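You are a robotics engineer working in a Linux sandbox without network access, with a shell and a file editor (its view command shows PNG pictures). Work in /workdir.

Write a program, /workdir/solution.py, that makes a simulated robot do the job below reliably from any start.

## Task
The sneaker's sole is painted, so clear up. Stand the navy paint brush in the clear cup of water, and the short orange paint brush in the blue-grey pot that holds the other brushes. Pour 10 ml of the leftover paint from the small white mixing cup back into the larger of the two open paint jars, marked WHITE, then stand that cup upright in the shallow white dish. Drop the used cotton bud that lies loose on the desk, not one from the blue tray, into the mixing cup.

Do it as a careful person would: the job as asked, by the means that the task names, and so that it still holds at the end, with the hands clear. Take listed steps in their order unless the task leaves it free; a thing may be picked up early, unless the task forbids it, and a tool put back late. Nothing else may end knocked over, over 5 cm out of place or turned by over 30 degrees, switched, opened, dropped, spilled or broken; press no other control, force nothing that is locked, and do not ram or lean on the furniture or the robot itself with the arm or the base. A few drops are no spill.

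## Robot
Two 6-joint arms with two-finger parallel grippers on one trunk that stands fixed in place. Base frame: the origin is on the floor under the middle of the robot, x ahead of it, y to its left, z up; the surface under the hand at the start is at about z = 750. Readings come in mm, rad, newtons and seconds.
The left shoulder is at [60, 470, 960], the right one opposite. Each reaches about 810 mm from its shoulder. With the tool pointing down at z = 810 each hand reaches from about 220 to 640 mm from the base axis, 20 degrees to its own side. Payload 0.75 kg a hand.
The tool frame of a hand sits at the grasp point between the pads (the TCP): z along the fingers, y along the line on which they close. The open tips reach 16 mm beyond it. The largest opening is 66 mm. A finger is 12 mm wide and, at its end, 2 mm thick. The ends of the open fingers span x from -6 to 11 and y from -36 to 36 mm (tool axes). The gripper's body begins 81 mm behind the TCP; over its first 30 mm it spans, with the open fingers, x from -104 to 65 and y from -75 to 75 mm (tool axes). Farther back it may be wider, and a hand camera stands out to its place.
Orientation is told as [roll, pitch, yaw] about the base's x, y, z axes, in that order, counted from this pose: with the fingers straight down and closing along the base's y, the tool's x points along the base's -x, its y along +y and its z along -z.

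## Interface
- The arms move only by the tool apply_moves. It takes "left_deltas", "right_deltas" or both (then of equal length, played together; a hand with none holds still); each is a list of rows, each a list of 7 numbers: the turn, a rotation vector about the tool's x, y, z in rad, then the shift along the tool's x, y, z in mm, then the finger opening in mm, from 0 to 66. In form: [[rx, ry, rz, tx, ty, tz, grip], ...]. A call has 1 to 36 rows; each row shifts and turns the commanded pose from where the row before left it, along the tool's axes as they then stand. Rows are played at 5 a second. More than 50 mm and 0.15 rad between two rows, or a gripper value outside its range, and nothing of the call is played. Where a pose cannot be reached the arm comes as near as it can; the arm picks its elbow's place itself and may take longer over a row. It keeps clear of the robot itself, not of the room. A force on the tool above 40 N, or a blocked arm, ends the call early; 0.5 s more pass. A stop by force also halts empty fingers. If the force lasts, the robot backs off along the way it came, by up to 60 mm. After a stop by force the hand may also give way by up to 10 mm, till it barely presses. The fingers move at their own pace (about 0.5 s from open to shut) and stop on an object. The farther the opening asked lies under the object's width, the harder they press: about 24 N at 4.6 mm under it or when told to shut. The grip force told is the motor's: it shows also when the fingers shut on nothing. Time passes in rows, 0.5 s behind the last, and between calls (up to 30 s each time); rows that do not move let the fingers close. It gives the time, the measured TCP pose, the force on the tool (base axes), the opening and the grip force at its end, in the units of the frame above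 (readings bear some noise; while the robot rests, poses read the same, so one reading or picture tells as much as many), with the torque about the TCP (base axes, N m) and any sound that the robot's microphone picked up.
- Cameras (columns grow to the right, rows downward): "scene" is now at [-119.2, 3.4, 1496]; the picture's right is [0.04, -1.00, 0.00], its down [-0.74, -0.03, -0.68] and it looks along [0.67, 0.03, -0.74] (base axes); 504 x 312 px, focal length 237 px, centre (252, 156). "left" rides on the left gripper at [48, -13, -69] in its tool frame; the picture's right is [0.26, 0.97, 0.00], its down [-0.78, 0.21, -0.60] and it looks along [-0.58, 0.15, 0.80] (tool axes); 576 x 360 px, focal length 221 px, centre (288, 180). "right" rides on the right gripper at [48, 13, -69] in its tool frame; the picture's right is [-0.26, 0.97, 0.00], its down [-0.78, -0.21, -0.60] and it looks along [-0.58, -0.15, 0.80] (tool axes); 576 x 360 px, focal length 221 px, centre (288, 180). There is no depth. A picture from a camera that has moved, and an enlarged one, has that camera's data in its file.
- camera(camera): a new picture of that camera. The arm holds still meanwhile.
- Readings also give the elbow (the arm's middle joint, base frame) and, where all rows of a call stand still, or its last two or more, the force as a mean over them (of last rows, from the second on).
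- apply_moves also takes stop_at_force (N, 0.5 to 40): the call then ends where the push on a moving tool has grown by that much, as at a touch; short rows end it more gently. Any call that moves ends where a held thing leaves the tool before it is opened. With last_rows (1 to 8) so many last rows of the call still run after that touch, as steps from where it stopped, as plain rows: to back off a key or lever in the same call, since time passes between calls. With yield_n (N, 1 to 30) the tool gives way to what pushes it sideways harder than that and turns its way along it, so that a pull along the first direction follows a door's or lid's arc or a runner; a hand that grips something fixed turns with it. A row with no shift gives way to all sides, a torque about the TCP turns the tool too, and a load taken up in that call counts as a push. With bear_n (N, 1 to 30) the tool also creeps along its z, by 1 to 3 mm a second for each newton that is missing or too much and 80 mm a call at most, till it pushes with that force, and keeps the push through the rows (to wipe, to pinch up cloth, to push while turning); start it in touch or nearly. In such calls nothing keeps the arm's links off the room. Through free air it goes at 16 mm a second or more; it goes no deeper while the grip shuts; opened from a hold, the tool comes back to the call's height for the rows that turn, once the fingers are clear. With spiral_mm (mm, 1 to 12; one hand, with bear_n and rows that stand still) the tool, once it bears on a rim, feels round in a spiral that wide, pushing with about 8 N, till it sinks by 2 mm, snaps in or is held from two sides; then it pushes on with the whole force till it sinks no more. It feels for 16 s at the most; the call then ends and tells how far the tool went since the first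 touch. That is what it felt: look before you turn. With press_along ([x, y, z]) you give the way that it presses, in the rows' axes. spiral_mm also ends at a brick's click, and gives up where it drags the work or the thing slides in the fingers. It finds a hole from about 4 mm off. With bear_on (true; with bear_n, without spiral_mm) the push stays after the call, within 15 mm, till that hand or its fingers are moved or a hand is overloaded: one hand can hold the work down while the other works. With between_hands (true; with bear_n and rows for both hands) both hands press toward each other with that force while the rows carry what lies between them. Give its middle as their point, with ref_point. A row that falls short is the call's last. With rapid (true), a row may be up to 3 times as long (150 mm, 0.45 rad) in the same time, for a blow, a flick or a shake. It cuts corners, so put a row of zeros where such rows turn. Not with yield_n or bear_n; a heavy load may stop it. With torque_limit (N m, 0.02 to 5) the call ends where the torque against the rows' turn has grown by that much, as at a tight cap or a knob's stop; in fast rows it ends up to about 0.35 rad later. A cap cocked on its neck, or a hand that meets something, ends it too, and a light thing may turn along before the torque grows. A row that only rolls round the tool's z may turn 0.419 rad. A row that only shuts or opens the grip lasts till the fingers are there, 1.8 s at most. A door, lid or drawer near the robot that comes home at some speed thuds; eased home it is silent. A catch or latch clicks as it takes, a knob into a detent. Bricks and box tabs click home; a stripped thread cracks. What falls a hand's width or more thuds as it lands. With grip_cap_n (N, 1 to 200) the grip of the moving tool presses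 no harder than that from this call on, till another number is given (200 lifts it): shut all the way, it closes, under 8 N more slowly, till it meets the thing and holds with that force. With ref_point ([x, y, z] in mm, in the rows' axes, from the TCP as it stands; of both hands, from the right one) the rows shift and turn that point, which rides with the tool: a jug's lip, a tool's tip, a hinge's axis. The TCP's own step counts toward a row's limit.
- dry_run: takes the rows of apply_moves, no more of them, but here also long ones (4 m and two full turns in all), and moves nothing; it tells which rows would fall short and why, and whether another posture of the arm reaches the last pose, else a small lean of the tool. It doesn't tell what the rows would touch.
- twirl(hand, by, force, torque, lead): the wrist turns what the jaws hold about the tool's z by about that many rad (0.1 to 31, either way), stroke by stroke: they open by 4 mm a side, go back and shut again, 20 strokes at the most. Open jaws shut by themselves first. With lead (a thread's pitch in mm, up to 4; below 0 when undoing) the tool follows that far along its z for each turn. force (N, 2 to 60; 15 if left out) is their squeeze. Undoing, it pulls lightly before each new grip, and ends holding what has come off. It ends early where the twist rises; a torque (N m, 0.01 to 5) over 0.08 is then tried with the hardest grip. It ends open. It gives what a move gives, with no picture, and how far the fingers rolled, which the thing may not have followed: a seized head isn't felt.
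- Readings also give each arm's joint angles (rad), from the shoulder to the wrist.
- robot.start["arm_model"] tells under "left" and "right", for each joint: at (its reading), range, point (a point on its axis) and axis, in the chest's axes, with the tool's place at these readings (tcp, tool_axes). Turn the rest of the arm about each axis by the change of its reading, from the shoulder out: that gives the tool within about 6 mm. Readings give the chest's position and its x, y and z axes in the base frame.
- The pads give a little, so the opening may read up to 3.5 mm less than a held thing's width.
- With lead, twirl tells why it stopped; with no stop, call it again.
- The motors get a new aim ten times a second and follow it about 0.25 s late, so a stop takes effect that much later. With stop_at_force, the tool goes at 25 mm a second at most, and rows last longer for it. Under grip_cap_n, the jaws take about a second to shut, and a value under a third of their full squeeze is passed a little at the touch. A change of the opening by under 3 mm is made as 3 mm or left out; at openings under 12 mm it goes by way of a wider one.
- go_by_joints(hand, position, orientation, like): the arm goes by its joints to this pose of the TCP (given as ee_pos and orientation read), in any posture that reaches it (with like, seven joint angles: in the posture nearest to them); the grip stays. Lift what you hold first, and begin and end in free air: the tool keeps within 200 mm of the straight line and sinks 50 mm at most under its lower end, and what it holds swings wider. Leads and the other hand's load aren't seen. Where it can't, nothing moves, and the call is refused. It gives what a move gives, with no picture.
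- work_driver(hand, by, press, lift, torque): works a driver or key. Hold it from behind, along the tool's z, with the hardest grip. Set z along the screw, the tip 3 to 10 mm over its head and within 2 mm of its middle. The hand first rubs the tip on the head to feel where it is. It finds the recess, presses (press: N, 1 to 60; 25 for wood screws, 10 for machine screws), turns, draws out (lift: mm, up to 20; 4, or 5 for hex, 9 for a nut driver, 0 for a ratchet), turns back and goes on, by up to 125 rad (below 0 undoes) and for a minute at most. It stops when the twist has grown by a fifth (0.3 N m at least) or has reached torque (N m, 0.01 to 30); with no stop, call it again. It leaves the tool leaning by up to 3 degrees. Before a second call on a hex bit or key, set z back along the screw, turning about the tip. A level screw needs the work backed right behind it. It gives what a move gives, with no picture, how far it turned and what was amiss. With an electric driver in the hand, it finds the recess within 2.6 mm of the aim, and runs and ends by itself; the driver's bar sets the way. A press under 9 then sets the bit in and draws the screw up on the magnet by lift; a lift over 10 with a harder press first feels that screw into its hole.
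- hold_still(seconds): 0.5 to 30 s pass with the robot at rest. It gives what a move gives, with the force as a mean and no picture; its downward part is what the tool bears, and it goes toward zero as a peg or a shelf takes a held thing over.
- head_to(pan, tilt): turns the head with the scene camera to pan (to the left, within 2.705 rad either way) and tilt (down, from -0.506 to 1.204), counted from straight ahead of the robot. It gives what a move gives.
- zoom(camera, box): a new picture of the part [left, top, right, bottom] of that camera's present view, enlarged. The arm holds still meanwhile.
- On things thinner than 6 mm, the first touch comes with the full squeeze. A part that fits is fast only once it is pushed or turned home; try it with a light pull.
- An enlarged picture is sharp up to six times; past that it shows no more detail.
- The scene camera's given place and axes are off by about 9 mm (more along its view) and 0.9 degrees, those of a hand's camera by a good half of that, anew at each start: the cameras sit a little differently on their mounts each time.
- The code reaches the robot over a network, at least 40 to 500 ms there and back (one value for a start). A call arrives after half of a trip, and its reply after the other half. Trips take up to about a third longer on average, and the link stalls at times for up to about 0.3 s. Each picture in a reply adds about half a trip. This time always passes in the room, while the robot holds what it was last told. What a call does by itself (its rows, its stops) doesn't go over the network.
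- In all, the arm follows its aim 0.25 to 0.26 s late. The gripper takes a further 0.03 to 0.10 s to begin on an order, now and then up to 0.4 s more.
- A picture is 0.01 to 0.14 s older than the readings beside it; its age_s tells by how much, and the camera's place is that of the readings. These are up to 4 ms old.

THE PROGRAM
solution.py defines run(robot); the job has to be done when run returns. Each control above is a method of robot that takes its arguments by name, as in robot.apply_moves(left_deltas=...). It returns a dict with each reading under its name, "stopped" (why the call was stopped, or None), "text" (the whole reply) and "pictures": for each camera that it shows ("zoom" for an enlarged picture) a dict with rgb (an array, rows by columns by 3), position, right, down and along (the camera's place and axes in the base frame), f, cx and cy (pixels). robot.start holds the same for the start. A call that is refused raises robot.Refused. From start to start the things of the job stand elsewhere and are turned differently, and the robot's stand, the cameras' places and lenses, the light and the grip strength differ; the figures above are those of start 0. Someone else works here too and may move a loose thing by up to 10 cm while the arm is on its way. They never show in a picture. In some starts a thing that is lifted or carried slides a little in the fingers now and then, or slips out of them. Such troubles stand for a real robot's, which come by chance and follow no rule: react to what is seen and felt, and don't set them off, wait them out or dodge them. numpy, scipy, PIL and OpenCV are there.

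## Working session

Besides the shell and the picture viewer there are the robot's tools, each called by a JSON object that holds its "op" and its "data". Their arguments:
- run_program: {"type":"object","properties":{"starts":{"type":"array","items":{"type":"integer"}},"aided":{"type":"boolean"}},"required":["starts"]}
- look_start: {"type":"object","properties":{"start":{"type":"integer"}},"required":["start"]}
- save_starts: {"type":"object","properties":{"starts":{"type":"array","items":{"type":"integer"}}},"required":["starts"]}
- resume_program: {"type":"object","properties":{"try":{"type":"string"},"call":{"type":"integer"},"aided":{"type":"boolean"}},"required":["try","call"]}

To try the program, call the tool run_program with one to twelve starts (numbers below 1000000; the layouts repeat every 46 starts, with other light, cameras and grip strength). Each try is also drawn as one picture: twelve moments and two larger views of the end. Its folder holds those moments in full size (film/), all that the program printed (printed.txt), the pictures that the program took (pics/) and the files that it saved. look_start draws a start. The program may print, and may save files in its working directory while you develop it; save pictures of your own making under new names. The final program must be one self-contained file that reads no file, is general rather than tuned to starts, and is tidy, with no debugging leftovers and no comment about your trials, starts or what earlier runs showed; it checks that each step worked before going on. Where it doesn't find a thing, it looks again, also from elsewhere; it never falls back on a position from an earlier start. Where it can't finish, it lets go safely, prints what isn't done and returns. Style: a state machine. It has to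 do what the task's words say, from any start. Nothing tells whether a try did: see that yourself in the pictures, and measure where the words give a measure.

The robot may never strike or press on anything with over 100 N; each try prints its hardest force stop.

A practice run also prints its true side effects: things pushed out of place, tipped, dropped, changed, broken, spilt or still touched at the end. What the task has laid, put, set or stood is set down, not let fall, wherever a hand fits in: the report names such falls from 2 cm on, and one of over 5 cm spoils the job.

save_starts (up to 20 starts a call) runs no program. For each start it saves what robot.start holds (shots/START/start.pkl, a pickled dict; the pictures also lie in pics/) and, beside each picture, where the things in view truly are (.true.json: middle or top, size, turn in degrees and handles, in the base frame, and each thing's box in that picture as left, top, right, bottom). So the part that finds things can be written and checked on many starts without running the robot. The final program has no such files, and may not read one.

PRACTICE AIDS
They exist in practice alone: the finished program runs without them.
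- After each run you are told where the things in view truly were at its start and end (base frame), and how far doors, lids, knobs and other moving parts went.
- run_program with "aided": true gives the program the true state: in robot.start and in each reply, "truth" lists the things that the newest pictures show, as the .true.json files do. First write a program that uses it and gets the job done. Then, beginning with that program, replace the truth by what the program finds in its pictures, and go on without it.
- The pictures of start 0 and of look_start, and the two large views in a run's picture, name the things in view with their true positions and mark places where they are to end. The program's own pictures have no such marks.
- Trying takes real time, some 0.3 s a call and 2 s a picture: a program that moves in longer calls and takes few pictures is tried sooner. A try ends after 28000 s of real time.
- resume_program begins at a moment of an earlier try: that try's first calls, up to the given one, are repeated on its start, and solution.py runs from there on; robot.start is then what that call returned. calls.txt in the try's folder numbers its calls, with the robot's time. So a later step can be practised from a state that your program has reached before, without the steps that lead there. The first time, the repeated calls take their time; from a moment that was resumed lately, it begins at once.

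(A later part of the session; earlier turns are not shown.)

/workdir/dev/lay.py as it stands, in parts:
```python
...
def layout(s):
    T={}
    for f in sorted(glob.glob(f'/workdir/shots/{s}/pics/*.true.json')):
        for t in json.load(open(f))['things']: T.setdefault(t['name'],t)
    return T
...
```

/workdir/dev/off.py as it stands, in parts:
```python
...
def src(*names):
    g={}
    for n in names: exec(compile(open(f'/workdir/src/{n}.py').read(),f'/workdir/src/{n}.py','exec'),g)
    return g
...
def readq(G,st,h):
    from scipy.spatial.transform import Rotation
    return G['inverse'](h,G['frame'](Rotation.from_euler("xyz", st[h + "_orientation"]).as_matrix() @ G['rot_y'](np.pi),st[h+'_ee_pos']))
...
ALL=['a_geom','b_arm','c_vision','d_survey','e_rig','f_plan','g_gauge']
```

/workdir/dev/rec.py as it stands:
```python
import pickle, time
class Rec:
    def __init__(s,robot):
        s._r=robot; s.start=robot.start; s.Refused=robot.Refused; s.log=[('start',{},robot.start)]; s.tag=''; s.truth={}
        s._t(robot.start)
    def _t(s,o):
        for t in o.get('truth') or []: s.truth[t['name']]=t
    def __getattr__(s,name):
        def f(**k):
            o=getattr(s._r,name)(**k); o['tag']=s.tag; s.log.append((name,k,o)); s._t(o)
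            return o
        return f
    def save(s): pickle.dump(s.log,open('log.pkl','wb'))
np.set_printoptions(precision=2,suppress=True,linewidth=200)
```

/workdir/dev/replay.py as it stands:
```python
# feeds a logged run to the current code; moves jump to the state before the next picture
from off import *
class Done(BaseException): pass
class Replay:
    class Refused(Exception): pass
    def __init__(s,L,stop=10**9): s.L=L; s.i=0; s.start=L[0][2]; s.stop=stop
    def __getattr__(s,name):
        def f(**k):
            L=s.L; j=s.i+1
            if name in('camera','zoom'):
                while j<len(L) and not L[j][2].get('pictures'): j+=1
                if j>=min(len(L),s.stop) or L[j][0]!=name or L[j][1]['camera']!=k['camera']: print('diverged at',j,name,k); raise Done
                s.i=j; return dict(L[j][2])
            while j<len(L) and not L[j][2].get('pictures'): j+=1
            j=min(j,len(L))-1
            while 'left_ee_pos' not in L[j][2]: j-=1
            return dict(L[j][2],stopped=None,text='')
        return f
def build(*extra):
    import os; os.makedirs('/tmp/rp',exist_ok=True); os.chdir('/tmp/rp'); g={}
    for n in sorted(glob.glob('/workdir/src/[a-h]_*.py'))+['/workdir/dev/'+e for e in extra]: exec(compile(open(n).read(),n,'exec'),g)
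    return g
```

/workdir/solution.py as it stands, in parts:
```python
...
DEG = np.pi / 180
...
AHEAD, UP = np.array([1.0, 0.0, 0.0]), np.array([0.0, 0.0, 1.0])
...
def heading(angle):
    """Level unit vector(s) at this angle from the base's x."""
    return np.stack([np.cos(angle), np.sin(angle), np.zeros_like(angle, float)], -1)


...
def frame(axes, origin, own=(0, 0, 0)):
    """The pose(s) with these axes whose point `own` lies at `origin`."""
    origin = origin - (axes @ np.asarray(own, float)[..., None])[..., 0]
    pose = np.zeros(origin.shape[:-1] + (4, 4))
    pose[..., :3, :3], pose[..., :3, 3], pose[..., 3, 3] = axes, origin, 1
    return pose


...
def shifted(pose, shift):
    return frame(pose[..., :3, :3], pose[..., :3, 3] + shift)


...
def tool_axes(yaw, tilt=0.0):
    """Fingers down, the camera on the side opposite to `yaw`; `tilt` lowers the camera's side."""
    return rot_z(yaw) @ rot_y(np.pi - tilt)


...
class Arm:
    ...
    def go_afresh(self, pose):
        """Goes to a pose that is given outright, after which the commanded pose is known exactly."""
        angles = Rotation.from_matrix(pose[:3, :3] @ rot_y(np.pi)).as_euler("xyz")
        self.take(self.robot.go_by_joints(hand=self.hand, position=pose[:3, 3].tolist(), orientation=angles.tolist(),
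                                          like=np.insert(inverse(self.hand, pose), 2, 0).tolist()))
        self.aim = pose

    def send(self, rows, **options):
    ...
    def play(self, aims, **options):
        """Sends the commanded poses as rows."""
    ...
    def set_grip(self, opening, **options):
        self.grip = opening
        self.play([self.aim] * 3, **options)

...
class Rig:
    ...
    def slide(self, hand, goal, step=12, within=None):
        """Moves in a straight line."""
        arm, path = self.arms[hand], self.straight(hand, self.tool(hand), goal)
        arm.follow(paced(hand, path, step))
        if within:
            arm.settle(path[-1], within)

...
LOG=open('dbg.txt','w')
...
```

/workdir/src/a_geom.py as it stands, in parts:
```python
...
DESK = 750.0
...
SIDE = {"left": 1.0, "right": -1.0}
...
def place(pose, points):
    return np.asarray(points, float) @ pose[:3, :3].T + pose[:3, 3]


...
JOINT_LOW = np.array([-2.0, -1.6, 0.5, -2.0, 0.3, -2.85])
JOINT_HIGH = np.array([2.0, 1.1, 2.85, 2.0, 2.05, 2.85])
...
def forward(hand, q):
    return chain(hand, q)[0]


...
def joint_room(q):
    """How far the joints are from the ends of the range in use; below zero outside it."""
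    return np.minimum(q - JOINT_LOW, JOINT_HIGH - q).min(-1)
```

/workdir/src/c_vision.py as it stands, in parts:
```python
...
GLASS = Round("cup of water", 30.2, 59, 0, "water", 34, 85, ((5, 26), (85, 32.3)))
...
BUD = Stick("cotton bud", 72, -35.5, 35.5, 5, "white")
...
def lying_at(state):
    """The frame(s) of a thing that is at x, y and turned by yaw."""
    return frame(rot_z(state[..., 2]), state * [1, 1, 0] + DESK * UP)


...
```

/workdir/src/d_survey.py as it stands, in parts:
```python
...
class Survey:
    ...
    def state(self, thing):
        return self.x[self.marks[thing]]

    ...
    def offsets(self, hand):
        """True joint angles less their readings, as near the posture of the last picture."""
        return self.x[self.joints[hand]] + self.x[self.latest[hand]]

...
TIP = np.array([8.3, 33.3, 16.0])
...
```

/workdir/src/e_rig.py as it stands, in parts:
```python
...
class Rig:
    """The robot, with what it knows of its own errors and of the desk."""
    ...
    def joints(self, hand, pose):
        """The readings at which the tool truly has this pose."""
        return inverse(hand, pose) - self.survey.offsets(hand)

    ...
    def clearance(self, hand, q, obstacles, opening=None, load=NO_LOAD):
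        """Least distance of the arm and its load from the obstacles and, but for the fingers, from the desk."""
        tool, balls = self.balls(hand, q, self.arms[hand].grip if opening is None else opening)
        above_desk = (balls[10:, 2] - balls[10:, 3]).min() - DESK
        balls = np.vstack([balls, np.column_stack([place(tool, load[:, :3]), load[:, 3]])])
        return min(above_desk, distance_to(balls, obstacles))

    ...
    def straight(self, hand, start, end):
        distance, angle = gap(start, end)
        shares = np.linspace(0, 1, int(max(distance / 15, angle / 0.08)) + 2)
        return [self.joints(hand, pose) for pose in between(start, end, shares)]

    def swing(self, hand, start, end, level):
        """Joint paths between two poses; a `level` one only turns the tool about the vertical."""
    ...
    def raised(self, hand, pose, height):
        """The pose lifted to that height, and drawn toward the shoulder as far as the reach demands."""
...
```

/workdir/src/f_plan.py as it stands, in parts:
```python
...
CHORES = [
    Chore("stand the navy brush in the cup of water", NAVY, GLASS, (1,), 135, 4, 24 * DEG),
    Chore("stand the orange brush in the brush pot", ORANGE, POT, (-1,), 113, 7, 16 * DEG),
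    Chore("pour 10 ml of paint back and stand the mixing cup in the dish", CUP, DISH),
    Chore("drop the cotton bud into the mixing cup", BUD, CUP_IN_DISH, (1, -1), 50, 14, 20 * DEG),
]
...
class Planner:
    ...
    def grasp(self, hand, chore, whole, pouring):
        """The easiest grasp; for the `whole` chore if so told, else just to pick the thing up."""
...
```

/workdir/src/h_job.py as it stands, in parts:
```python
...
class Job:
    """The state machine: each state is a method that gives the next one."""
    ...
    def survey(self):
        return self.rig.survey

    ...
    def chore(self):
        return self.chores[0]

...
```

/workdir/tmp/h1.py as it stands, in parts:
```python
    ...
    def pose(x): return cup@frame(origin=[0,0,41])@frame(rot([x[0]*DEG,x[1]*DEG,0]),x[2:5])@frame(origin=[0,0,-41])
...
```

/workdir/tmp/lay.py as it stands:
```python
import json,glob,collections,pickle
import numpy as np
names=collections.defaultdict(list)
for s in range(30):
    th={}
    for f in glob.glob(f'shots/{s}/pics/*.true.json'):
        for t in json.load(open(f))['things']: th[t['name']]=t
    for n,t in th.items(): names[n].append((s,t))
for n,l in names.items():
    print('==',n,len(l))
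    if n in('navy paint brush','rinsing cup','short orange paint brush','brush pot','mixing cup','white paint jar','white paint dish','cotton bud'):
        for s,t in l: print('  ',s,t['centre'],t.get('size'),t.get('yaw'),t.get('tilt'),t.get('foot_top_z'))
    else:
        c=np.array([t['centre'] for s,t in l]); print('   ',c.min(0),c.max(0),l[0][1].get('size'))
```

```bash
cd /workdir && cat > tmp/rt.py <<'EOF'
from replay import *
G=build('rec.py','j1.py'); L=load(sys.argv[1]); R=Replay(L,int(sys.argv[2]))
globals().update({k:v for k,v in G.items() if k not in('run','note')})
_r=Rig.route
def route(self,hand,goal,level=False):
    try: return _r(self,hand,goal,level)
    except Trouble:
        pickle.dump(dict(x=1),open('/tmp/x.pkl','wb'))
        start, obstacles, load = self.tool(hand), self.obstacles(), self.load(hand)
        print('start',start[:3,3],self.joints(hand,start),'goal',goal[:3,3],self.joints(hand,goal))
        def room(q):
            tool = forward(hand, q + self.survey.offsets(hand))
            lowest = min([place(tool, TIP * [0, 0, 1])[2], *(place(tool, load[:, :3])[:, 2] - load[:, 3])])
            return min(self.clearance(hand, q, obstacles, load=load), lowest - DESK)
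        print('ends',[room(self.joints(hand,p)) for p in(start,goal)])
        for height in (0, 850, 890, 930, 970, 1010, 1060, 1120):
            up, over = (self.raised(hand, pose, height) if height else pose for pose in (start, goal))
            for middle in self.swing(hand, up, over, level):
                path = self.straight(hand, start, up)[:-1] + middle + self.straight(hand, over, goal)[1:]
                P=np.array(path); rr=[room(q) for q in path]
                print(height,'jr %.2f'%joint_room(P).min(),np.argmin(np.minimum(P-JOINT_LOW,JOINT_HIGH-P).min(0)),'jump %.2f'%np.abs(np.diff(P,axis=0)).max(),'room %.0f'%min(rr),np.argmin(rr),len(rr),forward(hand,P[np.argmin(rr)])[:3,3])
        raise Done
Rig.route=route
try: G['run'](R)
except Done: pass
EOF
./py tmp/rt.py 014_start6 60; grep -n "no clear" runs/014_start1/dbg.txt; grep -n -B3 "no clear" runs/014_start1/dbg.txt | cut -c1-150; cat tmp/fake.py dev/fake.py 2>/dev/null
```

```text
start [ 296.67 -461.74 1051.92] [-0.   -0.39  2.    0.    1.54  0.  ] goal [ 306.83 -237.7   812.59] [ 0.39  0.34  2.26  0.94  0.83 -2.34]
ends [50.0, np.float64(26.41248546114413)]
0 jr 0.51 5 jump 0.07 room 6 30 37 [ 313.59 -261.05  843.97]
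850 jr 0.51 5 jump 0.07 room 12 30 37 [ 308.34 -256.72  862.58]
890 jr 0.51 5 jump 0.07 room 16 34 38 [ 300.83 -243.86  843.59]
930 jr 0.51 5 jump 0.07 room 16 36 39 [ 300.51 -243.86  834.44]
970 jr 0.51 5 jump 0.07 room 16 36 40 [ 300.97 -243.86  847.73]
1010 jr 0.51 5 jump 0.07 room 16 38 42 [ 300.95 -243.86  847.12]
1060 jr 0.49 4 jump 0.07 room 16 40 43 [ 300.5  -243.86  834.2 ]
1120 jr 0.29 4 jump 0.07 room 16 46 49 [ 300.51 -243.86  834.36]
17:   !! Trouble('no clear way for the right arm')
14-   buds 0.90[556. -83.]
15-   grasp right  z [ 0.64  0.   -0.77] y [0. 1. 0.] 1
16-== pick:navy t=77 call 49
17:   !! Trouble('no clear way for the right arm')
from off import *
import lay,time
G=src('a_geom','b_arm','c_vision','d_survey','e_rig','f_plan'); globals().update(G)
_C=None
def fake(s):
    global _C
    T=lay.layout(s)
    class R: start=pickle.load(open('/workdir/shots/0/start.pkl','rb'))
    rig=Rig(R()); rig.wide=View(pickle.load(open("/workdir/tmp/head1.pkl","rb")))
    if _C is None:
        v=View(pickle.load(open('/workdir/tmp/head1.pkl','rb'))); _C=clutter_columns(v)
    C=_C.copy(); d=np.array(T['brush pot']['centre'][:2])-[505,-325]; C[:,:2]+=d; 
    for th in [CUP,JAR,DISH,GLASS,POT,*CAPS,NAVY,ORANGE,BUD]:
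        st=tstate(T,th.name)
        if st is not None: rig.survey.mark(th,st)
    C=C[np.hypot(*(C[:,:2]-rig.survey.state(POT)[:2]).T)>50]; rig.clutter=C
    rig.standing[POT]=np.vstack([rod([28,y,5],[-70,y,168],4) for y in(-7,6)])
    return rig
```

```bash
cd /workdir && cat > tmp/g4.py <<'EOF'
from replay import *
G=build('rec.py','j1.py'); L=load(sys.argv[1]); R=Replay(L,int(sys.argv[2]))
globals().update({k:v for k,v in G.items() if k not in('run','note')})
try: G['run'](R)
except Done: pass
job=JOB[0]; rig=job.rig; P=job.planner; print(job.chore.words, rig.survey.state(BUD), rig.standing[GLASS][-1])
def show():
  for h in SIDE:
    for whole in(False,True):
        c,g=P.grasp(h,CHORES[3],whole,False); print(h,whole,c,None if g is None else (lying_at(rig.survey.state(BUD))@g.tool)[:3,2])
show(); del rig.standing[GLASS]; show(); c=rig.clutter; print(c[np.hypot(*(c[:,:2]-[574,-62]).T)<150]); rig.clutter=c[:0]; show()
EOF
./py tmp/g4.py 014_start4 201; ./py tmp/pl.py "range(30)"
```

```text
trouble: no hand can take the cotton bud where it has to go
diverged at 201 zoom {'camera': 'scene', 'box': [106.0, 90.0, 206.8, 152.4]}
 0 | r 1.8 z52 | r 7.2 z65 | l 0.0 tau28 p0.0 s0.0 | l 6.6 z64  6s
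 1 | r 1.9 z48 | r 3.9 z43 | l 0.1 tau28 p0.1 s0.0 | r 8.3 z59  5s
 2 | r 2.9 z50 | r 5.7 z65 | l 0.1 tau28 p0.0 s0.0 | l 3.6 z30  5s
 3 | r 3.3 z50 | r 5.7 z55 | l 0.3 tau36 p0.2 s0.0 | l 3.7 z31  4s
 4 | r 3.7 z57 | r 4.7 z35 | l 1.4 tau36 p1.4 s0.0 | RELAY(inf) r 10.8 lay 0.9 | l 4.3 z70  6s
 5 | r 1.8 z35 | r 6.5 z55 | l 2.9 tau44 p2.4 s0.1 | l 2.8 z40  5s
 6 | r 1.2 z37 | r 8.6 z75 | l 0.3 tau28 p0.1 s0.2  2s
 7 | r 5.2 z57 | r 9.9 z55 | l 0.8 tau44 p0.1 s0.0 | l 3.6 z50  7s
 8 | r 2.1 z53 | r 12.6 z65 | l 0.3 tau36 p0.1 s0.0 | l 5.8 z30  3s
 9 | r 5.7 z54 | r 4.5 z55 | l 3.7 tau44 p2.8 s0.1 | l 3.9 z31  6s
10 | r 2.3 z40 | r 6.3 z65 | l 0.7 tau28 p0.3 s0.0 | r 4.8 z47  5s
11 | r 2.7 z52 | r 5.7 z65 | l 1.2 tau44 p0.8 s0.0 | l 5.3 z25  4s
12 | r 1.6 z52 | r 6.0 z55 | l 0.6 tau36 p0.2 s0.0 | r 14.2 z64  4s
13 | r 2.0 z45 | r 4.9 z35 | l 0.1 tau28 p0.1 s0.1 | l 6.3 z30  6s
14 | r 7.2 z50 | r 6.0 z37 | l 0.1 tau36 p0.0 s0.0 | l 4.0 z30  5s
15 | r 1.6 z55 | r 7.7 z65 | l 1.2 tau44 p0.9 s0.0 | l 4.6 z30  4s
16 | r 5.8 z57 | r 4.3 z53 | l 0.4 tau28 p0.1 s0.0 | l 3.5 z30  7s
17 | r 3.1 z39 | r 3.8 z43 | l 0.1 tau28 p0.0 s0.0 | l 7.2 z50  5s
18 | r 1.8 z52 | RELAY(inf) l 0.4 lay 2.4 | r 4.8 z55 | l 3.2 tau52 p1.3 s0.9  3s
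19 | r 3.2 z57 | r 5.7 z55 | l 0.1 tau36 p0.1 s0.0 | l 7.6 z50  6s
20 | r 2.1 z48 | r 8.1 z65 | l 0.1 tau36 p0.0 s0.0 | l 4.1 z50  3s
21 | r 1.2 z45 | r 4.8 z55 | l 1.0 tau44 p0.6 s0.0 | l 3.8 z31  4s
22 | r 2.9 z54 | r 4.8 z55 | l 0.2 tau28 p0.0 s0.0 | l 5.2 z30  4s
23 | r 6.7 z64 | r 5.3 z53 | l 2.1 tau36 p2.1 s0.0 | l 8.4 z31  4s
24 | r 2.8 z53 | r 4.7 z55 | l 1.2 tau52 p0.1 s0.1  5s
25 | l 1.2 z55 | r 5.3 z55 | l 0.0 tau28 p0.0 s0.0  2s
26 | r 1.2 z48 | RELAY(inf) r 1.0 lay 1.6 | r 4.0 z37 | l 1.4 tau44 p1.0 s0.0 | l 3.3 z30  7s
27 | r 1.1 z50 | r 9.3 z65 | l 0.2 tau28 p0.1 s0.0 | l 2.4 z30  6s
28 | r 5.1 z60 | r 4.0 z53 | l 0.3 tau36 p0.1 s0.0 | l 3.5 z30  5s
29 | r 1.7 z48 | r 7.6 z65 | l 0.3 tau36 p0.0 s0.0  4sTraceback (most recent call last):
  File "/workdir/tmp/g4.py", line 6, in <module>
    job=JOB[0]; rig=job.rig; P=job.planner; print(job.chore.words, rig.survey.state(BUD), rig.standing[GLASS][-1])
                                                                   ~~~~~~~~~~~~~~~~^^^^^
  File "/workdir/src/d_survey.py", line 47, in state
    return self.x[self.marks[thing]]
                  ~~~~~~~~~~^^^^^^^
KeyError: Stick(name='cotton bud', length=72, tail=-35.5, neck=35.5, thick=5, colour='white')
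```

View /workdir/runs/014_start4/film.png

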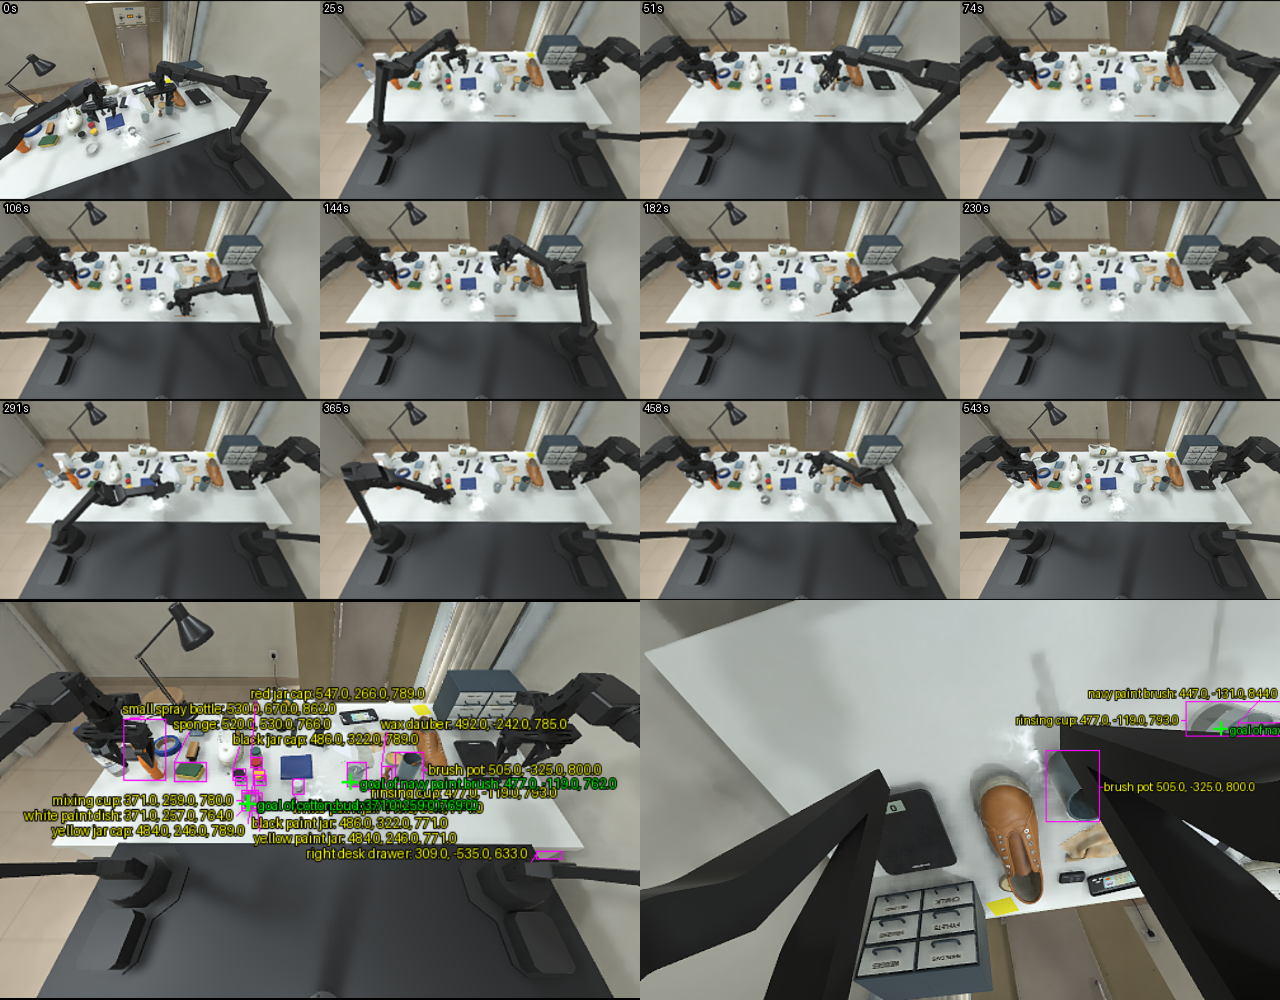

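```bash
cd /workdir && cat > tmp/g4.py <<'EOF'
from replay import *
G=build('rec.py','j1.py'); L=load(sys.argv[1]); R=Replay(L,int(sys.argv[2]))
globals().update({k:v for k,v in G.items() if k not in('run','note')})
def stop(s): raise Done
Job.recover=stop
try: G['run'](R)
except Done: pass
job=JOB[0]; rig=job.rig; P=job.planner; print(job.chore.words, rig.survey.state(BUD), rig.standing[GLASS][-1])
def show():
  for h in SIDE:
    for whole in(False,True):
        c,g=P.grasp(h,CHORES[3],whole,False); print(h,whole,c,None if g is None else (lying_at(rig.survey.state(BUD))@g.tool)[:3,2])
show(); del rig.standing[GLASS]; show(); c=rig.clutter; print(c[np.hypot(*(c[:,:2]-[574,-62]).T)<110][:,[0,1,4]].astype(int).tolist()); rig.clutter=c[:0]; show()
EOF
./py tmp/g4.py 014_start4 201; cat > tmp/bl.py <<'EOF'
from off import *
import lay
for s in range(30):
    T=lay.layout(s); f=lambda n:np.array(T[n]['centre'][:2]) if n in T else None
    b=f('cotton bud'); g=f('rinsing cup')
    print(s,b,T['cotton bud']['yaw'] if b is not None else '',g,f('white paint jar'),f('mixing cup'),f('white paint dish'),f('brush pot'))
EOF
./py tmp/bl.py
```

```text
trouble: no hand can take the cotton bud where it has to go
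drop the cotton bud into the mixing cup [574.36 -62.26   2.3 ] [-83.77 -24.4  174.1    5.  ]
left False inf None
left True inf None
right False inf None
right True inf None
left False inf None
left True inf None
right False inf None
right True inf None
[[660, 0, 790], [648, 12, 810]]
left False inf None
left True inf None
right False inf None
right True inf None
0 [514.  84.] -163.0 [490.  -2.] [439. 181.] [343. 189.] [314. 403.] [ 505. -225.]
1 [556. -80.] 34.0 [460. -56.] [320.  89.] [391.  81.] [262. 199.] [ 505. -325.]
2 [561.  17.] -10.0 [457. -94.] [318. 179.] [335. 107.] [328. 353.] [ 505. -275.]
3 [565.  29.] 105.0 [500. -85.] [402. 233.] [355. 145.] [255. 275.] [ 505. -275.]
4 [573. -67.] 132.0 [ 477. -119.] [440.  96.] [405.  -4.] [371. 257.] [ 505. -325.]
5 [466. 126.] -107.0 [488. -12.] [454. 267.] [252. 189.] [360. 398.] [ 505. -225.]
6 None  [496. -62.] [353. 127.] [426.  59.] [237. 323.] [ 505. -275.]
7 [408.  58.] 131.0 [452. -55.] [268.  81.] [356. -63.] [341. 289.] [ 455. -275.]
8 [548.  -5.] -158.0 [ 456. -113.] [352. 152.] [242. -55.] [295. 342.] [ 505. -325.]
9 [459. -72.] 145.0 [ 446. -163.] [401. 167.] [ 250. -107.] [241. 124.] [ 455. -325.]
10 [519. -16.] 57.0 [ 432. -173.] [360.  68.] [388. -78.] [269. 165.] [ 455. -325.]
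11 [590. 165.] 17.0 [588.  75.] [483. 273.] [428.  30.] [387. 239.] [ 555. -175.]
12 [549. -91.] 112.0 [ 480. -115.] [317.  63.] [238. -61.] [238. 220.] [ 505. -325.]
13 [490. -81.] -11.0 [ 479. -150.] [368. 114.] [264. -35.] [290. 115.] [ 505. -325.]
14 [535.  26.] 74.0 [455. -64.] [382. 160.] [419.  71.] [402. 409.] [ 505. -225.]
15 [565.  26.] 13.0 [ 477. -164.] [446. 118.] [286.  12.] [243. 166.] [ 505. -325.]
16 [467.  50.] -148.0 [ 496. -113.] [391. 118.] [443. -29.] [275. 369.] [ 505. -275.]
17 [499.  78.] 10.0 [497.   6.] [445. 173.] [371.  89.] [373. 328.] [ 505. -225.]
18 None  [ 539. -103.] [496. 201.] [289. 124.] [281. 301.] [ 555. -275.]
19 [553.  83.] -152.0 [475.  -1.] [357. 311.] [408. 130.] [335. 425.] [ 505. -225.]
20 [555. 151.] -8.0 [535.  58.] [447. 319.] [401.  32.] [298. 341.] [ 555. -175.]
21 [555.   7.] 161.0 [ 480. -129.] [419. 138.] [246.   8.] [282. 196.] [ 505. -325.]
22 [523.   2.] 28.0 [ 484. -113.] [313.  77.] [250. -50.] [352. 327.] [ 505. -325.]
23 [543. -32.] -94.0 [444. -60.] [396.  52.] [314.  67.] [299. 273.] [ 455. -275.]
24 None  [ 472. -175.] [408. 173.] [364.  37.] [353. 269.] [ 505. -325.]
25 None  [526.  67.] [419. 218.] [340. 170.] [347. 305.] [ 555. -175.]
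26 [520.  60.] 132.0 [455. -50.] [450. 254.] [257. 192.] [353. 157.] [ 505. -225.]
27 [432.  95.] 71.0 [408. -65.] [360. 266.] [287. 138.] [298. 421.] [ 455. -225.]
28 [487.  62.] -151.0 [569.   9.] [398. 249.] [431. -13.] [237. 188.] [ 505. -225.]
29 None  [ 496. -163.] [338.  81.] [416. -35.] [345. 327.] [ 505. -325.]
```

```bash
cd /workdir && ./py tmp/ps.py 014_start0 014_start1 014_start2 014_start4 014_start5 014_start6 2>&1 | cut -c1-330; ls runs | tr '\n' ' '
```

```text
t0 55 navy/ tilt  40 bank  -0 toe 4.7>-0.1 d [ 3.  -3.1  3.7] rot [ 0.3 -0.2 -0.2] F [-10   0   7] [-8 -2 11] w 4.8  
t0 87 orang tilt  10 bank   0 toe 4.8>-0.5 d [ 1.2 -0.8  5.2] rot [ 0.2 -0.  -0.3] F [-1 -6  4] [-2 -6  9] w 5.0  
t0 410 bud/p tilt  -0 bank  10 toe 4.2>-1.3 d [-0.3 -0.4  7.3] rot [-0.6 -0.  -0.1] F [ 5 -4  5] [-4  4  9] w 3.8  
t1 65 navy/ tilt  40 bank  -0 toe 5.0>-0.5 d [ 3.3 -1.6  4.3] rot [ 0.2 -0.1 -0.1] F [-8 -1  7] [-8 -2 11] w 4.8  
t1 102 orang tilt  40 bank  -0 toe 6.8>0.6 d [2.7 1.6 6. ] rot [-0.1 -0.7 -0.1] F [0 0 5] [3 2 0] w 8.6 row 23  at 40 N 
       ["right joints allow a turn about the tool's z of: [5.411, -0.698]", 'stopped in row 23 (right hand): the force on the tool passed its limit at 40 N (the readings are from after the stop); the commanded pose is now the measured one']
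t1 213 bud/p tilt  45 bank   0 toe 4.7>1.3 d [ 0.9 -4.6  3.9] rot [ 0.5 -1.  -0.2] F [-15  -8   6] [9 3 0] w 10.0 row 23  at 40 N 
       ["right joints allow a turn about the tool's z of: [4.712, -1.222]", 'stopped in row 23 (right hand): the force on the tool passed its limit at 40 N (the readings are from after the stop); the commanded pose is now the measured one']
t1 242 bud/p tilt  45 bank   0 toe 5.6>-2.3 d [ 4.8 -3.3  6.5] rot [ 0.6 -1.2  0.1] F [-6 -2  6] [-12  -8  12] w 3.8  
t2 55 navy/ tilt  20 bank -10 toe 3.3>1.2 d [ 0.6 -0.3  3.8] rot [ 0.1 -0.3 -0.1] F [1 4 6] [-1  0 13] w 4.6  
t2 88 orang tilt  19 bank  10 toe 2.0>5.2 d [ 0.2 -0.2 -1.4] rot [ 0.2 -0.3  0.4] F [3 3 5] [-6 -5  7] w 0.0  
       ["right joints allow a turn about the tool's z of: [5.411, -0.524]"]
t2 110 orang tilt  20 bank  10 toe 2.7>0.7 d [ 2.5 -2.3  2.6] rot [ 0.2  0.4 -0.1] F [-9 -9  6] [-5 -4  8] w 5.0  
t2 222 bud/p tilt  40 bank  -0 toe 2.7>1.6 d [-0.9 -2.8  2.3] rot [-0.  -0.5 -0.1] F [-15  18   6] [-15  16   9] w 3.6  
t4 51 navy/ tilt -30 bank   0 toe 4.1>-1.7 d [-2.7 -0.1  5.2] rot [0.  0.  0.4] F [-2 -1  5] [ 1  2 11] w 4.8  
t4 90 orang tilt  39 bank  10 toe 1.9>2.0 d [ 1.2 -1.3  0.8] rot [0.6 0.  0.6] F [4 2 6] [ 1  0 10] w 4.8  
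t5 57 navy/ tilt  30 bank   0 toe 4.3>-2.3 d [ 2.4 -3.1  6.3] rot [ 0.6 -0.8 -0.1] F [ -6 -10   4] [ 1 -2  0] w 15.8 row 23  at 54 N 
       ["right joints allow a turn about the tool's z of: [0.698, -5.411]", 'stopped in row 23 (right hand): the force on the tool passed its limit at 54 N (the readings are from after the stop); the commanded pose is now the measured one']
t5 98 orang tilt  20 bank  10 toe 1.9>-2.0 d [ 0.9 -1.7  5.3] rot [ 0.1 -0.6 -0.3] F [4 6 5] [ -8 -14   9] w 5.0  
t5 206 bud/p tilt  30 bank   0 toe 4.3>3.9 d [0.3 2.5 0.3] rot [-0.4 -0.1  0.3] F [-12   8   5] [-15   9   8] w 4.0  
t6 97 orang tilt   0 bank   0 toe 3.5>-2.8 d [ 0.5 -0.7  6.4] rot [0.1 0.1 0. ] F [-1 -1  5] [-4 -8  9] w 5.2  
t6 208 bud/p tilt  40 bank  -1 toe 3.5>0.9 d [2.3 2.8 1.6] rot [-0.2 -0.3 -0.2] F [ 1 -1  3] [-8  6 10] w 3.7  
003_start0 004_start0 004_start17 005_start0 006_start0 006_start1 006_start2 006_start3 006_start4 006_start5 007_start0 008_start1 008_start2 008_start3 009_start2 010_start0 010_start2 011_start2 012_start2 013_start0 013_start1 013_start3 014_start0 014_start1 014_start2 014_start4 014_start5 014_start6 
```

```bash
cd /workdir && cat > tmp/of.py <<'EOF'
from off import *
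G=src(*ALL); L=load(sys.argv[1]); h=sys.argv[2]
for i,(n,k,o) in enumerate(L[:int(sys.argv[3])+1]):
    if 'left_ee_pos' in o: last=o
    if 'note' in o and 'tools' in o['note']: off=G['inverse'](h,o['note']['tools'][h])-readq(G,last,h); N=o['note']
print(off.round(5).tolist(), G['forward'](h,readq(G,last,h)+off).round(2), last['clock'], N['marks'], [t for t in last['truth'] if 'bud' in t['name'] or 'navy' in t['name']])
EOF
./py tmp/of.py 014_start1 right 211; ./py tmp/of.py 014_start5 right 55; sed -n 205,216p runs/014_start1/calls.txt | cut -c1-120;  sed -n 52,58p runs/014_start5/calls.txt | cut -c1-120; grep -n "TIP" src/*.py | head
```

```text
[-0.02502, 0.0081, -0.00558, 0.04493, 0.02811, 0.01423] [[  -0.09   -0.99    0.09  542.54]
 [  -0.7     0.13    0.7  -101.29]
 [  -0.71    0.     -0.71  787.35]
 [   0.      0.      0.      1.  ]] 335.2 {'white paint jar': array([321.81,  91.03,  -0.  ]), 'cup of water': array([461.04, -55.96,  -0.  ]), 'brush pot': array([ 502.65, -326.38,    0.  ]), 'yellow jar': array([487.37, 245.71,   0.  ]), 'red jar': array([551.62, 265.87,  -0.  ]), 'green jar': array([615.48, 277.76,   0.  ]), 'cotton bud': array([555.16, -87.44,   0.57]), 'cup in the dish': array([263.1 , 204.73,   0.  ])} [{'name': 'navy paint brush', 'centre': [432.0, -72.0, 845.0], 'size': [200.0, 8.0, 7.0], 'yaw': 24.0, 'tilt': 80, 'foot_top_z': [759.0, 931.0]}, {'name': 'cotton bud', 'centre': [556.0, -80.0, 752.0], 'size': [72.0, 5.0, 5.0], 'yaw': 34.0, 'tilt': 0, 'foot_top_z': [750.0, 755.0]}]
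[0.00624, 0.00719, -0.00162, -0.00595, -0.00924, -0.00076] [[  -0.83    0.28    0.48  335.43]
 [   0.24    0.96   -0.14 -283.05]
 [  -0.5    -0.01   -0.87  772.17]
 [   0.      0.      0.      1.  ]] 96.6 {'mixing cup': array([249.93, 188.34,   0.  ]), 'white paint jar': array([449.47, 266.16,   0.  ]), 'white dish': array([355.32, 394.83,  -0.  ]), 'cup of water': array([487.75, -10.23,   0.  ]), 'brush pot': array([ 504.4 , -223.13,   -0.  ]), 'yellow jar': array([479.14, 343.61,  -0.  ]), 'red jar': array([541.28, 363.48,   0.  ]), 'green jar': array([603.33, 376.04,  -0.  ]), 'navy brush': array([ 371.86, -280.67,    6.26]), 'orange brush': array([371.65, -67.89,   1.49]), 'cotton bud': array([466.43, 131.81,   1.33])} [{'name': 'navy paint brush', 'centre': [371.0, -282.0, 753.0], 'size': [200.0, 8.0, 7.0], 'yaw': -1.0, 'tilt': 0, 'foot_top_z': [749.0, 758.0]}, {'name': 'cotton bud', 'centre': [466.0, 126.0, 752.0], 'size': [72.0, 5.0, 5.0], 'yaw': -107.0, 'tilt': 0, 'foot_top_z': [750.0, 755.0]}]
205 329.4 s apply_moves
206 330.2 s apply_moves
207 331.0 s apply_moves
208 332.1 s hold_still
209 332.1 s camera
210 333.8 s apply_moves
211 335.2 s apply_moves
212 336.8 s apply_moves
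213 342.0 s apply_moves
214 343.4 s apply_moves
215 345.8 s apply_moves
216 346.9 s hold_still
52 92.8 s apply_moves
53 94.2 s apply_moves
54 95.0 s apply_moves
55 96.6 s apply_moves
56 97.4 s apply_moves
57 102.7 s apply_moves
58 104.1 s apply_moves
src/d_survey.py:116:        corners, offsets = np.array([[TIP[0], -TIP[1], TIP[2]], TIP]), []
src/d_survey.py:183:TIP = np.array([8.3, 33.3, 16.0])
src/e_rig.py:183:            lowest = min([place(tool, TIP * [0, 0, 1])[2], *(place(tool, load[:, :3])[:, 2] - load[:, 3])])
src/f_plan.py:50:    toe = np.outer(1.4 + 6.9 * np.sign(tilt), AHEAD) + TIP[2] * UP
```

```bash
cd /workdir && cat > dev/x1.py <<'EOF'

np.set_printoptions(precision=1,suppress=True,linewidth=200)
def run(robot):
    bud=robot.start['clock']>200; h='right'; LOG=open('dbg.txt','w')
    off=np.array([-0.02502, 0.0081, -0.00558, 0.04493, 0.02811, 0.01423] if bud else [0.00624, 0.00719, -0.00162, -0.00595, -0.00924, -0.00076])
    rig=Rig(robot); rig.survey.offsets=lambda hand: off; arm=rig.arms[h]; arm.grip=24.
    arm.go_afresh(shifted(arm.pose,25*UP))
    spot,yaw=(np.array([553.,-90,750]),82.7*DEG) if bud else (np.array([338.,-281,750]),-15*DEG)
    def toe(): return place(rig.tool(h),[[x,y*arm.width/2,16] for x in(-5.5,8.3) for y in(-1,1)])[:,2].min()-750
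    def stepped(): 
        arm.grip=0.; arm.send([[0.]*6+[float(w)] for w in (21,18,15,12,9,6,3,0,0,0)],grip_cap_n=200)
    for rep in range(6):
      for S in range(5):
        tilt=((45,40,45,35,45,30) if bud else (30,40,30,20,45,30))[rep]*DEG
        low=frame(tool_axes(yaw,tilt),spot,[8.3,0,16]); o=f'S{S} tilt {tilt/DEG:.0f}'
        try:
            rig.slide(h,shifted(low,22*UP),within=2.5); rig.slide(h,shifted(low,5*UP),6,within=3); o+=f' toe {toe():.1f}'
            if S==0:
                before=arm.pose; arm.grip=0.
                arm.send([[0.0] * 6 + [24.]] * 22 + [[0.0] * 7] * 6, bear_n=3, press_along=(-arm.pose[2, :3]).tolist(), grip_cap_n=200)
                arm.aim = shifted(arm.aim, (arm.pose[2, 3] - before[2, 3]) * UP)
            else:
                lag=arm.lag.copy(); rig.slide(h,shifted(low,-6*UP),3); arm.lag=lag; o+=f' > {toe():.1f} F {arm.force}'
                if S==1: arm.set_grip(0.,grip_cap_n=200)
                if S==2: stepped()
                if S==3: arm.set_grip(0.,grip_cap_n=6); o+=f' w6 {arm.width}'; arm.set_grip(0.,grip_cap_n=200)
                if S==4:
                    arm.play([shifted(arm.aim,(toe()+6+3)*UP)]); o+=f' back {toe():.1f} F {arm.force}'; stepped()
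            o+=f' | {toe():.1f} w {arm.width} F {arm.force}'
        except Trouble as e: o+=' STOP '+str(e)[35:95]; arm.set_grip(0.)
        try:
            rig.slide(h,shifted(low,12*UP),6); o+=f' up {arm.width}'
            rig.slide(h,shifted(low,3*UP),4); arm.set_grip(24.); 
        except Trouble as e: o+=' STOP2 '+str(e)[35:95]; arm.set_grip(24.)
        print(o,file=LOG,flush=True)
EOF
cat src/[a-g]_*.py dev/x1.py > solution.py
```

```text
(no output)
```

{"op": "resume_program", "data": {"try": "014_start1", "call": 211, "aided": true}}

```text
start 1: the program ran to its end; ended at 762 s after 274 calls; force stops 5, the hardest at 40 N; side effects: none; picture: runs/015_start1/film.png
truly, at the start (base frame, mm): navy paint brush middle [385.0, -324.0, 753.0], turned 97.0 degrees; rinsing cup middle [460.0, -56.0, 793.0], turned 113.0 degrees; short orange paint brush middle [287.0, -37.0, 753.0], turned -86.0 degrees; brush pot middle [505.0, -325.0, 800.0], turned 180.0 degrees; mixing cup middle [391.0, 81.0, 773.0], turned -84.0 degrees; white paint jar middle [320.0, 89.0, 771.0], turned -12.0 degrees; white paint dish middle [262.0, 199.0, 764.0], turned -133.0 degrees; cotton bud middle [556.0, -80.0, 752.0], turned 34.0 degrees; yellow paint brush middle [484.0, -319.0, 837.0], turned -178.0 degrees; yellow jar cap middle [484.0, 246.0, 789.0], turned -90.0 degrees; yellow paint jar middle [484.0, 246.0, 771.0], turned -90.0 degrees; wax dauber middle [492.0, -242.0, 785.0], turned -180.0 degrees; folded cleaning cloth middle [555.0, 110.0, 753.0], its own corners [[617.0, 180.0, 751.0], [610.0, 181.0, 753.0], [611.0, 177.0, 754.0], [615.0, 173.0, 756.0]], 27% lying open; red jar cap middle [547.0, 266.0, 789.0], turned -90.0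 degrees; black jar cap middle [486.0, 322.0, 789.0], turned -90.0 degrees; red paint jar middle [547.0, 266.0, 771.0], turned -90.0 degrees
truly, at the end (base frame, mm): navy paint brush middle [432.0, -72.0, 845.0], turned 24.0 degrees; rinsing cup middle [460.0, -56.0, 793.0], turned 113.0 degrees; short orange paint brush middle [521.0, -323.0, 821.0], turned -44.0 degrees; brush pot middle [505.0, -325.0, 800.0], turned 180.0 degrees; mixing cup middle [259.0, 203.0, 780.0], turned 146.0 degrees; white paint jar middle [320.0, 89.0, 771.0], turned -12.0 degrees; white paint dish middle [260.0, 202.0, 764.0], turned -132.0 degrees; cotton bud middle [538.0, -71.0, 752.0], turned 54.0 degrees; grey insole middle [682.0, -177.0, 752.0], turned 3.0 degrees; wax dauber middle [492.0, -242.0, 785.0], turned -180.0 degrees; paper tissue middle [727.0, -63.0, 757.0], its own corners [[839.0, -31.0, 761.0], [702.0, 14.0, 769.0], [606.0, -120.0, 750.0], [760.0, -117.0, 750.0]], 100% lying open; folded cleaning cloth middle [555.0, 110.0, 753.0], its own corners [[617.0, 180.0, 751.0], [610.0, 181.0, 753.0], [611.0, 177.0, 754.0], [615.0, 173.0, 756.0]], 27% lying open; open wax tin middle [590.0, -295.0, 760.0], turned 180.0 degrees; power bank middle [743.0, 10.0, 758.0], turned 162.0 degrees; stained rag middle [724.0, -258.0, 759.0], its own corners [[777.0, -324.0, 753.0], [714.0, -340.0, 751.0], [638.0, -214.0, 751.0], [740.0, -214.0, 754.0]], 67% lying open; white charging cable middle [798.0, 14.0, 752.0]
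truly, parts that move: right desk drawer slides from 0 (shut) to 220 (open) mm: 0 at the start, 0 to 0 on the way, 0 at the end
```

```bash
cd /workdir && cat runs/015_start1/dbg.txt | cut -c1-190
```

```text
S0 tilt 45 toe 4.1 STOP in row 23 (right hand): the force on the tool passed its lim up 0.0
S1 tilt 45 toe 6.1 > 1.3 F [-9.5 -5.4  9.9] | -3.0 w 0.0 F [ 0.1 -1.2  6.4] up 0.0
S2 tilt 45 toe 6.0 > -3.0 F [-18.8 -10.4   9. ] | -3.1 w 0.0 F [-0.2 -0.5  6.3] up 0.0
S3 tilt 45 toe 5.0 > -2.3 F [3.  1.4 4.2] w6 0.0 | -3.0 w 0.0 F [-2.  -3.   5.6] up 0.0
S4 tilt 45 toe 4.8 > -2.9 F [-15.6  -9.3  10.2] back -2.9 F [-12.2  -6.    6.5] | -2.7 w 0.0 F [-8.5 -4.3  4.2] up 0.0
S0 tilt 40 toe 2.9 STOP in row 23 (right hand): the force on the tool passed its lim up 0.0
S1 tilt 40 toe 2.9 > -3.0 F [-13.   -7.2   6.7] | -3.0 w 0.0 F [-14.5  -8.9   8.2] up 0.0
S2 tilt 40 toe 5.3 > -3.0 F [-11.7  -7.6   7.8] | -3.1 w 0.0 F [-7.5 -4.1  6.2] up 0.0
S3 tilt 40 toe 7.6 > -3.3 F [-15.5 -10.7   9.5] w6 0.0 | -3.2 w 0.0 F [-15.9  -9.5   6.9] up 0.0
S4 tilt 40 toe 5.1 > -3.0 F [-5.8 -3.1  5.3] back -3.2 F [2.1 1.8 0.5] | -3.1 w 0.0 F [-1.2 -0.7  1.7] up 0.0
S0 tilt 45 toe 5.0 | -3.1 w 0.0 F [-14.1  -8.6   9.6] up 0.0
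S1 tilt 45 toe 6.3 > -3.0 F [-11.   -7.    8.1] | -3.0 w 0.0 F [-15.9  -7.8   9.1] up 0.0
S2 tilt 45 toe 5.6 > -2.9 F [-15.2  -8.2   6.6] | -3.0 w 0.0 F [-8.  -3.8  5.9] up 0.0
S3 tilt 45 toe 5.7 > -3.1 F [-17.   -9.6   9.2] w6 0.5 | -2.7 w 0.4 F [-9.8 -5.4  9.4] up 0.2
S4 tilt 45 toe 4.8 > -2.2 F [ 0.5 -0.6  5.9] back -3.0 F [11.4  6.4 -0.6] | -2.9 w 0.0 F [ 5.9  3.9 -0.3] up 0.0
S0 tilt 35 toe 2.6 STOP in row 23 (right hand): the force on the tool passed its lim up 0.0
S1 tilt 35 toe 7.3 > -3.4 F [-4.1 -3.4  8.4] | -3.6 w 0.0 F [-4.7 -3.3  8.4] up 0.0
S2 tilt 35 toe 5.8 > -3.3 F [-9.7 -5.9  8.6] | -3.4 w 0.0 F [-15.3  -9.9   9. ] up 0.0
S3 tilt 35 toe 5.8 > -3.2 F [-15.5 -10.    9.7] w6 0.0 | -3.2 w 0.0 F [-15.   -8.7   8.9] up 0.0
S4 tilt 35 toe 4.1 > -3.3 F [-16.6 -10.2   7.5] back -3.3 F [-8.5 -5.4  3.8] | -3.0 w 0.0 F [-3.8 -3.2  3.2] up 0.0
S0 tilt 45 toe 4.2 | -3.1 w 0.0 F [-17.7 -11.9  14.9] up 0.0
S1 tilt 45 toe 4.8 > -3.1 F [-10.2  -5.    8. ] | -3.0 w 0.0 F [-1.3 -3.8  7.4] up 0.0
S2 tilt 45 toe 6.5 > -3.3 F [-6.5 -5.5  8. ] | -3.3 w 0.0 F [-3.7 -3.3  8.1] up 0.0
S3 tilt 45 toe 3.7 > -2.9 F [-15.2  -9.7   9.1] w6 0.0 | -3.0 w 0.0 F [-11.8  -4.7   6.9] up 0.0
S4 tilt 45 toe 5.2 > -0.9 F [-1.9 -0.8  5.6] back -3.0 F [13.8  7.4 -2.5] | -3.1 w 0.0 F [-0.5  0.4 -1.1] up 0.0
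S0 tilt 30 toe 2.0 STOP in row 23 (right hand): the force on the tool passed its lim up 0.0
S1 tilt 30 toe 6.0 > -3.7 F [ 1.4 -0.8  6.6] | -3.8 w 0.0 F [1.1 0.3 7.3] up 0.0
S2 tilt 30 toe 4.8 > -3.5 F [-15.8  -9.9   7.7] | -3.6 w 0.0 F [-10.2  -6.9   5.8] up 0.0
S3 tilt 30 toe 6.1 > -3.7 F [11.3  5.2  8.1] w6 0.0 | -3.5 w 0.0 F [-8.6 -3.9  7.8] up 0.0
S4 tilt 30 toe 4.8 > -3.5 F [-15.9 -11.    9. ] back -3.3 F [-7.  -5.1  2.4] | -3.3 w 0.0 F [-4.7 -3.2  2.5] up 0.0
```

```bash
cd /workdir && ./py tmp/of.py 014_start5 left 204 | cut -c1-900; sed -n 200,208p runs/014_start5/calls.txt
```

```text
[-0.02337, -0.01293, 0.01101, 0.03767, 0.02326, -0.05098] [[  0.36   0.91  -0.22 467.67]
 [  0.79  -0.42  -0.45 143.17]
 [ -0.5   -0.01  -0.87 788.46]
 [  0.     0.     0.     1.  ]] 350.6 {'white paint jar': array([448.62, 269.4 ,   0.  ]), 'cup of water': array([485.99,  -7.64,   0.  ]), 'brush pot': array([ 502.58, -220.51,   -0.  ]), 'yellow jar': array([476.88, 347.64,  -0.  ]), 'red jar': array([540.85, 367.78,   0.  ]), 'green jar': array([603.19, 379.47,  -0.  ]), 'cotton bud': array([463.91, 128.58,   1.3 ]), 'cup in the dish': array([351.95, 396.78,  -0.  ])} [{'name': 'navy paint brush', 'centre': [519.0, -11.0, 842.0], 'size': [200.0, 8.0, 7.0], 'yaw': -178.0, 'tilt': 56, 'foot_top_z': [758.0, 927.0]}, {'name': 'cotton bud', 'centre': [466.0, 126.0, 752.0], 'size': [72.0, 5.0, 5.0], 'yaw': -107.0, 'tilt': 0, 'foot_top_z': [750.0, 755.0]}]
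200 344.2 s apply_moves
201 345.3 s hold_still
202 345.4 s camera
203 349.0 s apply_moves
204 350.6 s apply_moves
205 352.2 s apply_moves
206 359.2 s apply_moves
207 361.7 s apply_moves
208 362.8 s hold_still
```

```bash
cd /workdir && cat > dev/x1.py <<'EOF'

np.set_printoptions(precision=1,suppress=True,linewidth=200)
def run(robot):
    h='left'; LOG=open('dbg.txt','w')
    off=np.array([-0.02337, -0.01293, 0.01101, 0.03767, 0.02326, -0.05098])
    rig=Rig(robot); rig.survey.offsets=lambda hand: off; arm=rig.arms[h]; arm.grip=24.
    arm.go_afresh(shifted(arm.pose,25*UP))
    def bud():
        t=[t for t in robot.hold_still(seconds=.5)['truth'] if t['name']=='cotton bud'][0]; return np.array(t['centre'],float)+[-2,2.6,0],t['yaw']*DEG
    def toe(): return place(rig.tool(h),[[x,y*arm.width/2,16] for x in(-5.5,8.3) for y in(-1,1)])[:,2].min()-750
    plan=[(-116,30),(-60,30),(-10,20),(-70,45),(-20,0),(-80,10),(-30,40),(-90,20),(-40,50),(-100,30),(-40,-20),(-90,-30)]
    for rep in range(36):
        S=(rep+rep//12)%3; yaw,tilt=np.array(plan[rep%12])*DEG
        c,by=bud(); skew=(yaw-by+np.pi/2)%np.pi-np.pi/2; spot=np.r_[c[:2],750]+14*heading(yaw-skew)*-1
        tp=[1.4+6.9*np.sign(tilt),0,16]
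        low=frame(tool_axes(yaw,tilt),spot,tp); o=f'S{S} tilt {tilt/DEG:.0f} skew {skew/DEG:.0f}'; W=24+12*abs(np.tan(skew)); W=float(min(W,50))
        try:
            arm.grip=W; rig.slide(h,shifted(low,40*UP),25); rig.slide(h,shifted(low,22*UP),within=2.5); rig.slide(h,shifted(low,7*UP),6,within=3); o+=f' toe {toe():.1f}'
            lag=arm.lag.copy(); rig.slide(h,shifted(low,-6*UP),4); arm.lag=lag; o+=f' > {toe():.1f}'
            for _ in range(3):
                z=toe(); arm.play([shifted(arm.aim,-3*UP)]); o+=f' {toe():.1f}'
                if z-toe()<.8: break
            o+=f' Fz {arm.force[2]} xy {(place(rig.tool(h),tp)-spot)[:2]}'
            if S==0: arm.set_grip(0.,grip_cap_n=200)
            if S==1: arm.grip=0.; arm.send([[0.]*6+[float(w)] for w in [*np.arange(W-4,0,-4),0,0,0]],grip_cap_n=200)
            if S==2: arm.set_grip(0.,grip_cap_n=6); o+=f' w6 {arm.width}'; arm.set_grip(0.,grip_cap_n=200)
            o+=f' | {toe():.1f} w {arm.width}'
        except Trouble as e: o+=' STOP '+str(e)[35:95]; arm.set_grip(0.)
        try:
            rig.slide(h,shifted(low,25*UP),8); c,by=bud(); o+=f' up {arm.width} {place(np.linalg.inv(rig.tool(h)),c)-tp} d {((yaw-by+np.pi/2)%np.pi-np.pi/2)/DEG:.0f}'
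            low=frame(low[:3,:3],np.array([350.,130,750]),tp); rig.slide(h,shifted(low,25*UP),20,within=3)
            rig.slide(h,shifted(low,2*UP),5); arm.set_grip(24.); rig.slide(h,shifted(low,40*UP),12)
        except Trouble as e: o+=' STOP2 '+str(e)[35:95]; arm.set_grip(24.)
        print(o,file=LOG,flush=True)
EOF
cat src/[a-g]_*.py dev/x1.py > solution.py
```

```text
(no output)
```

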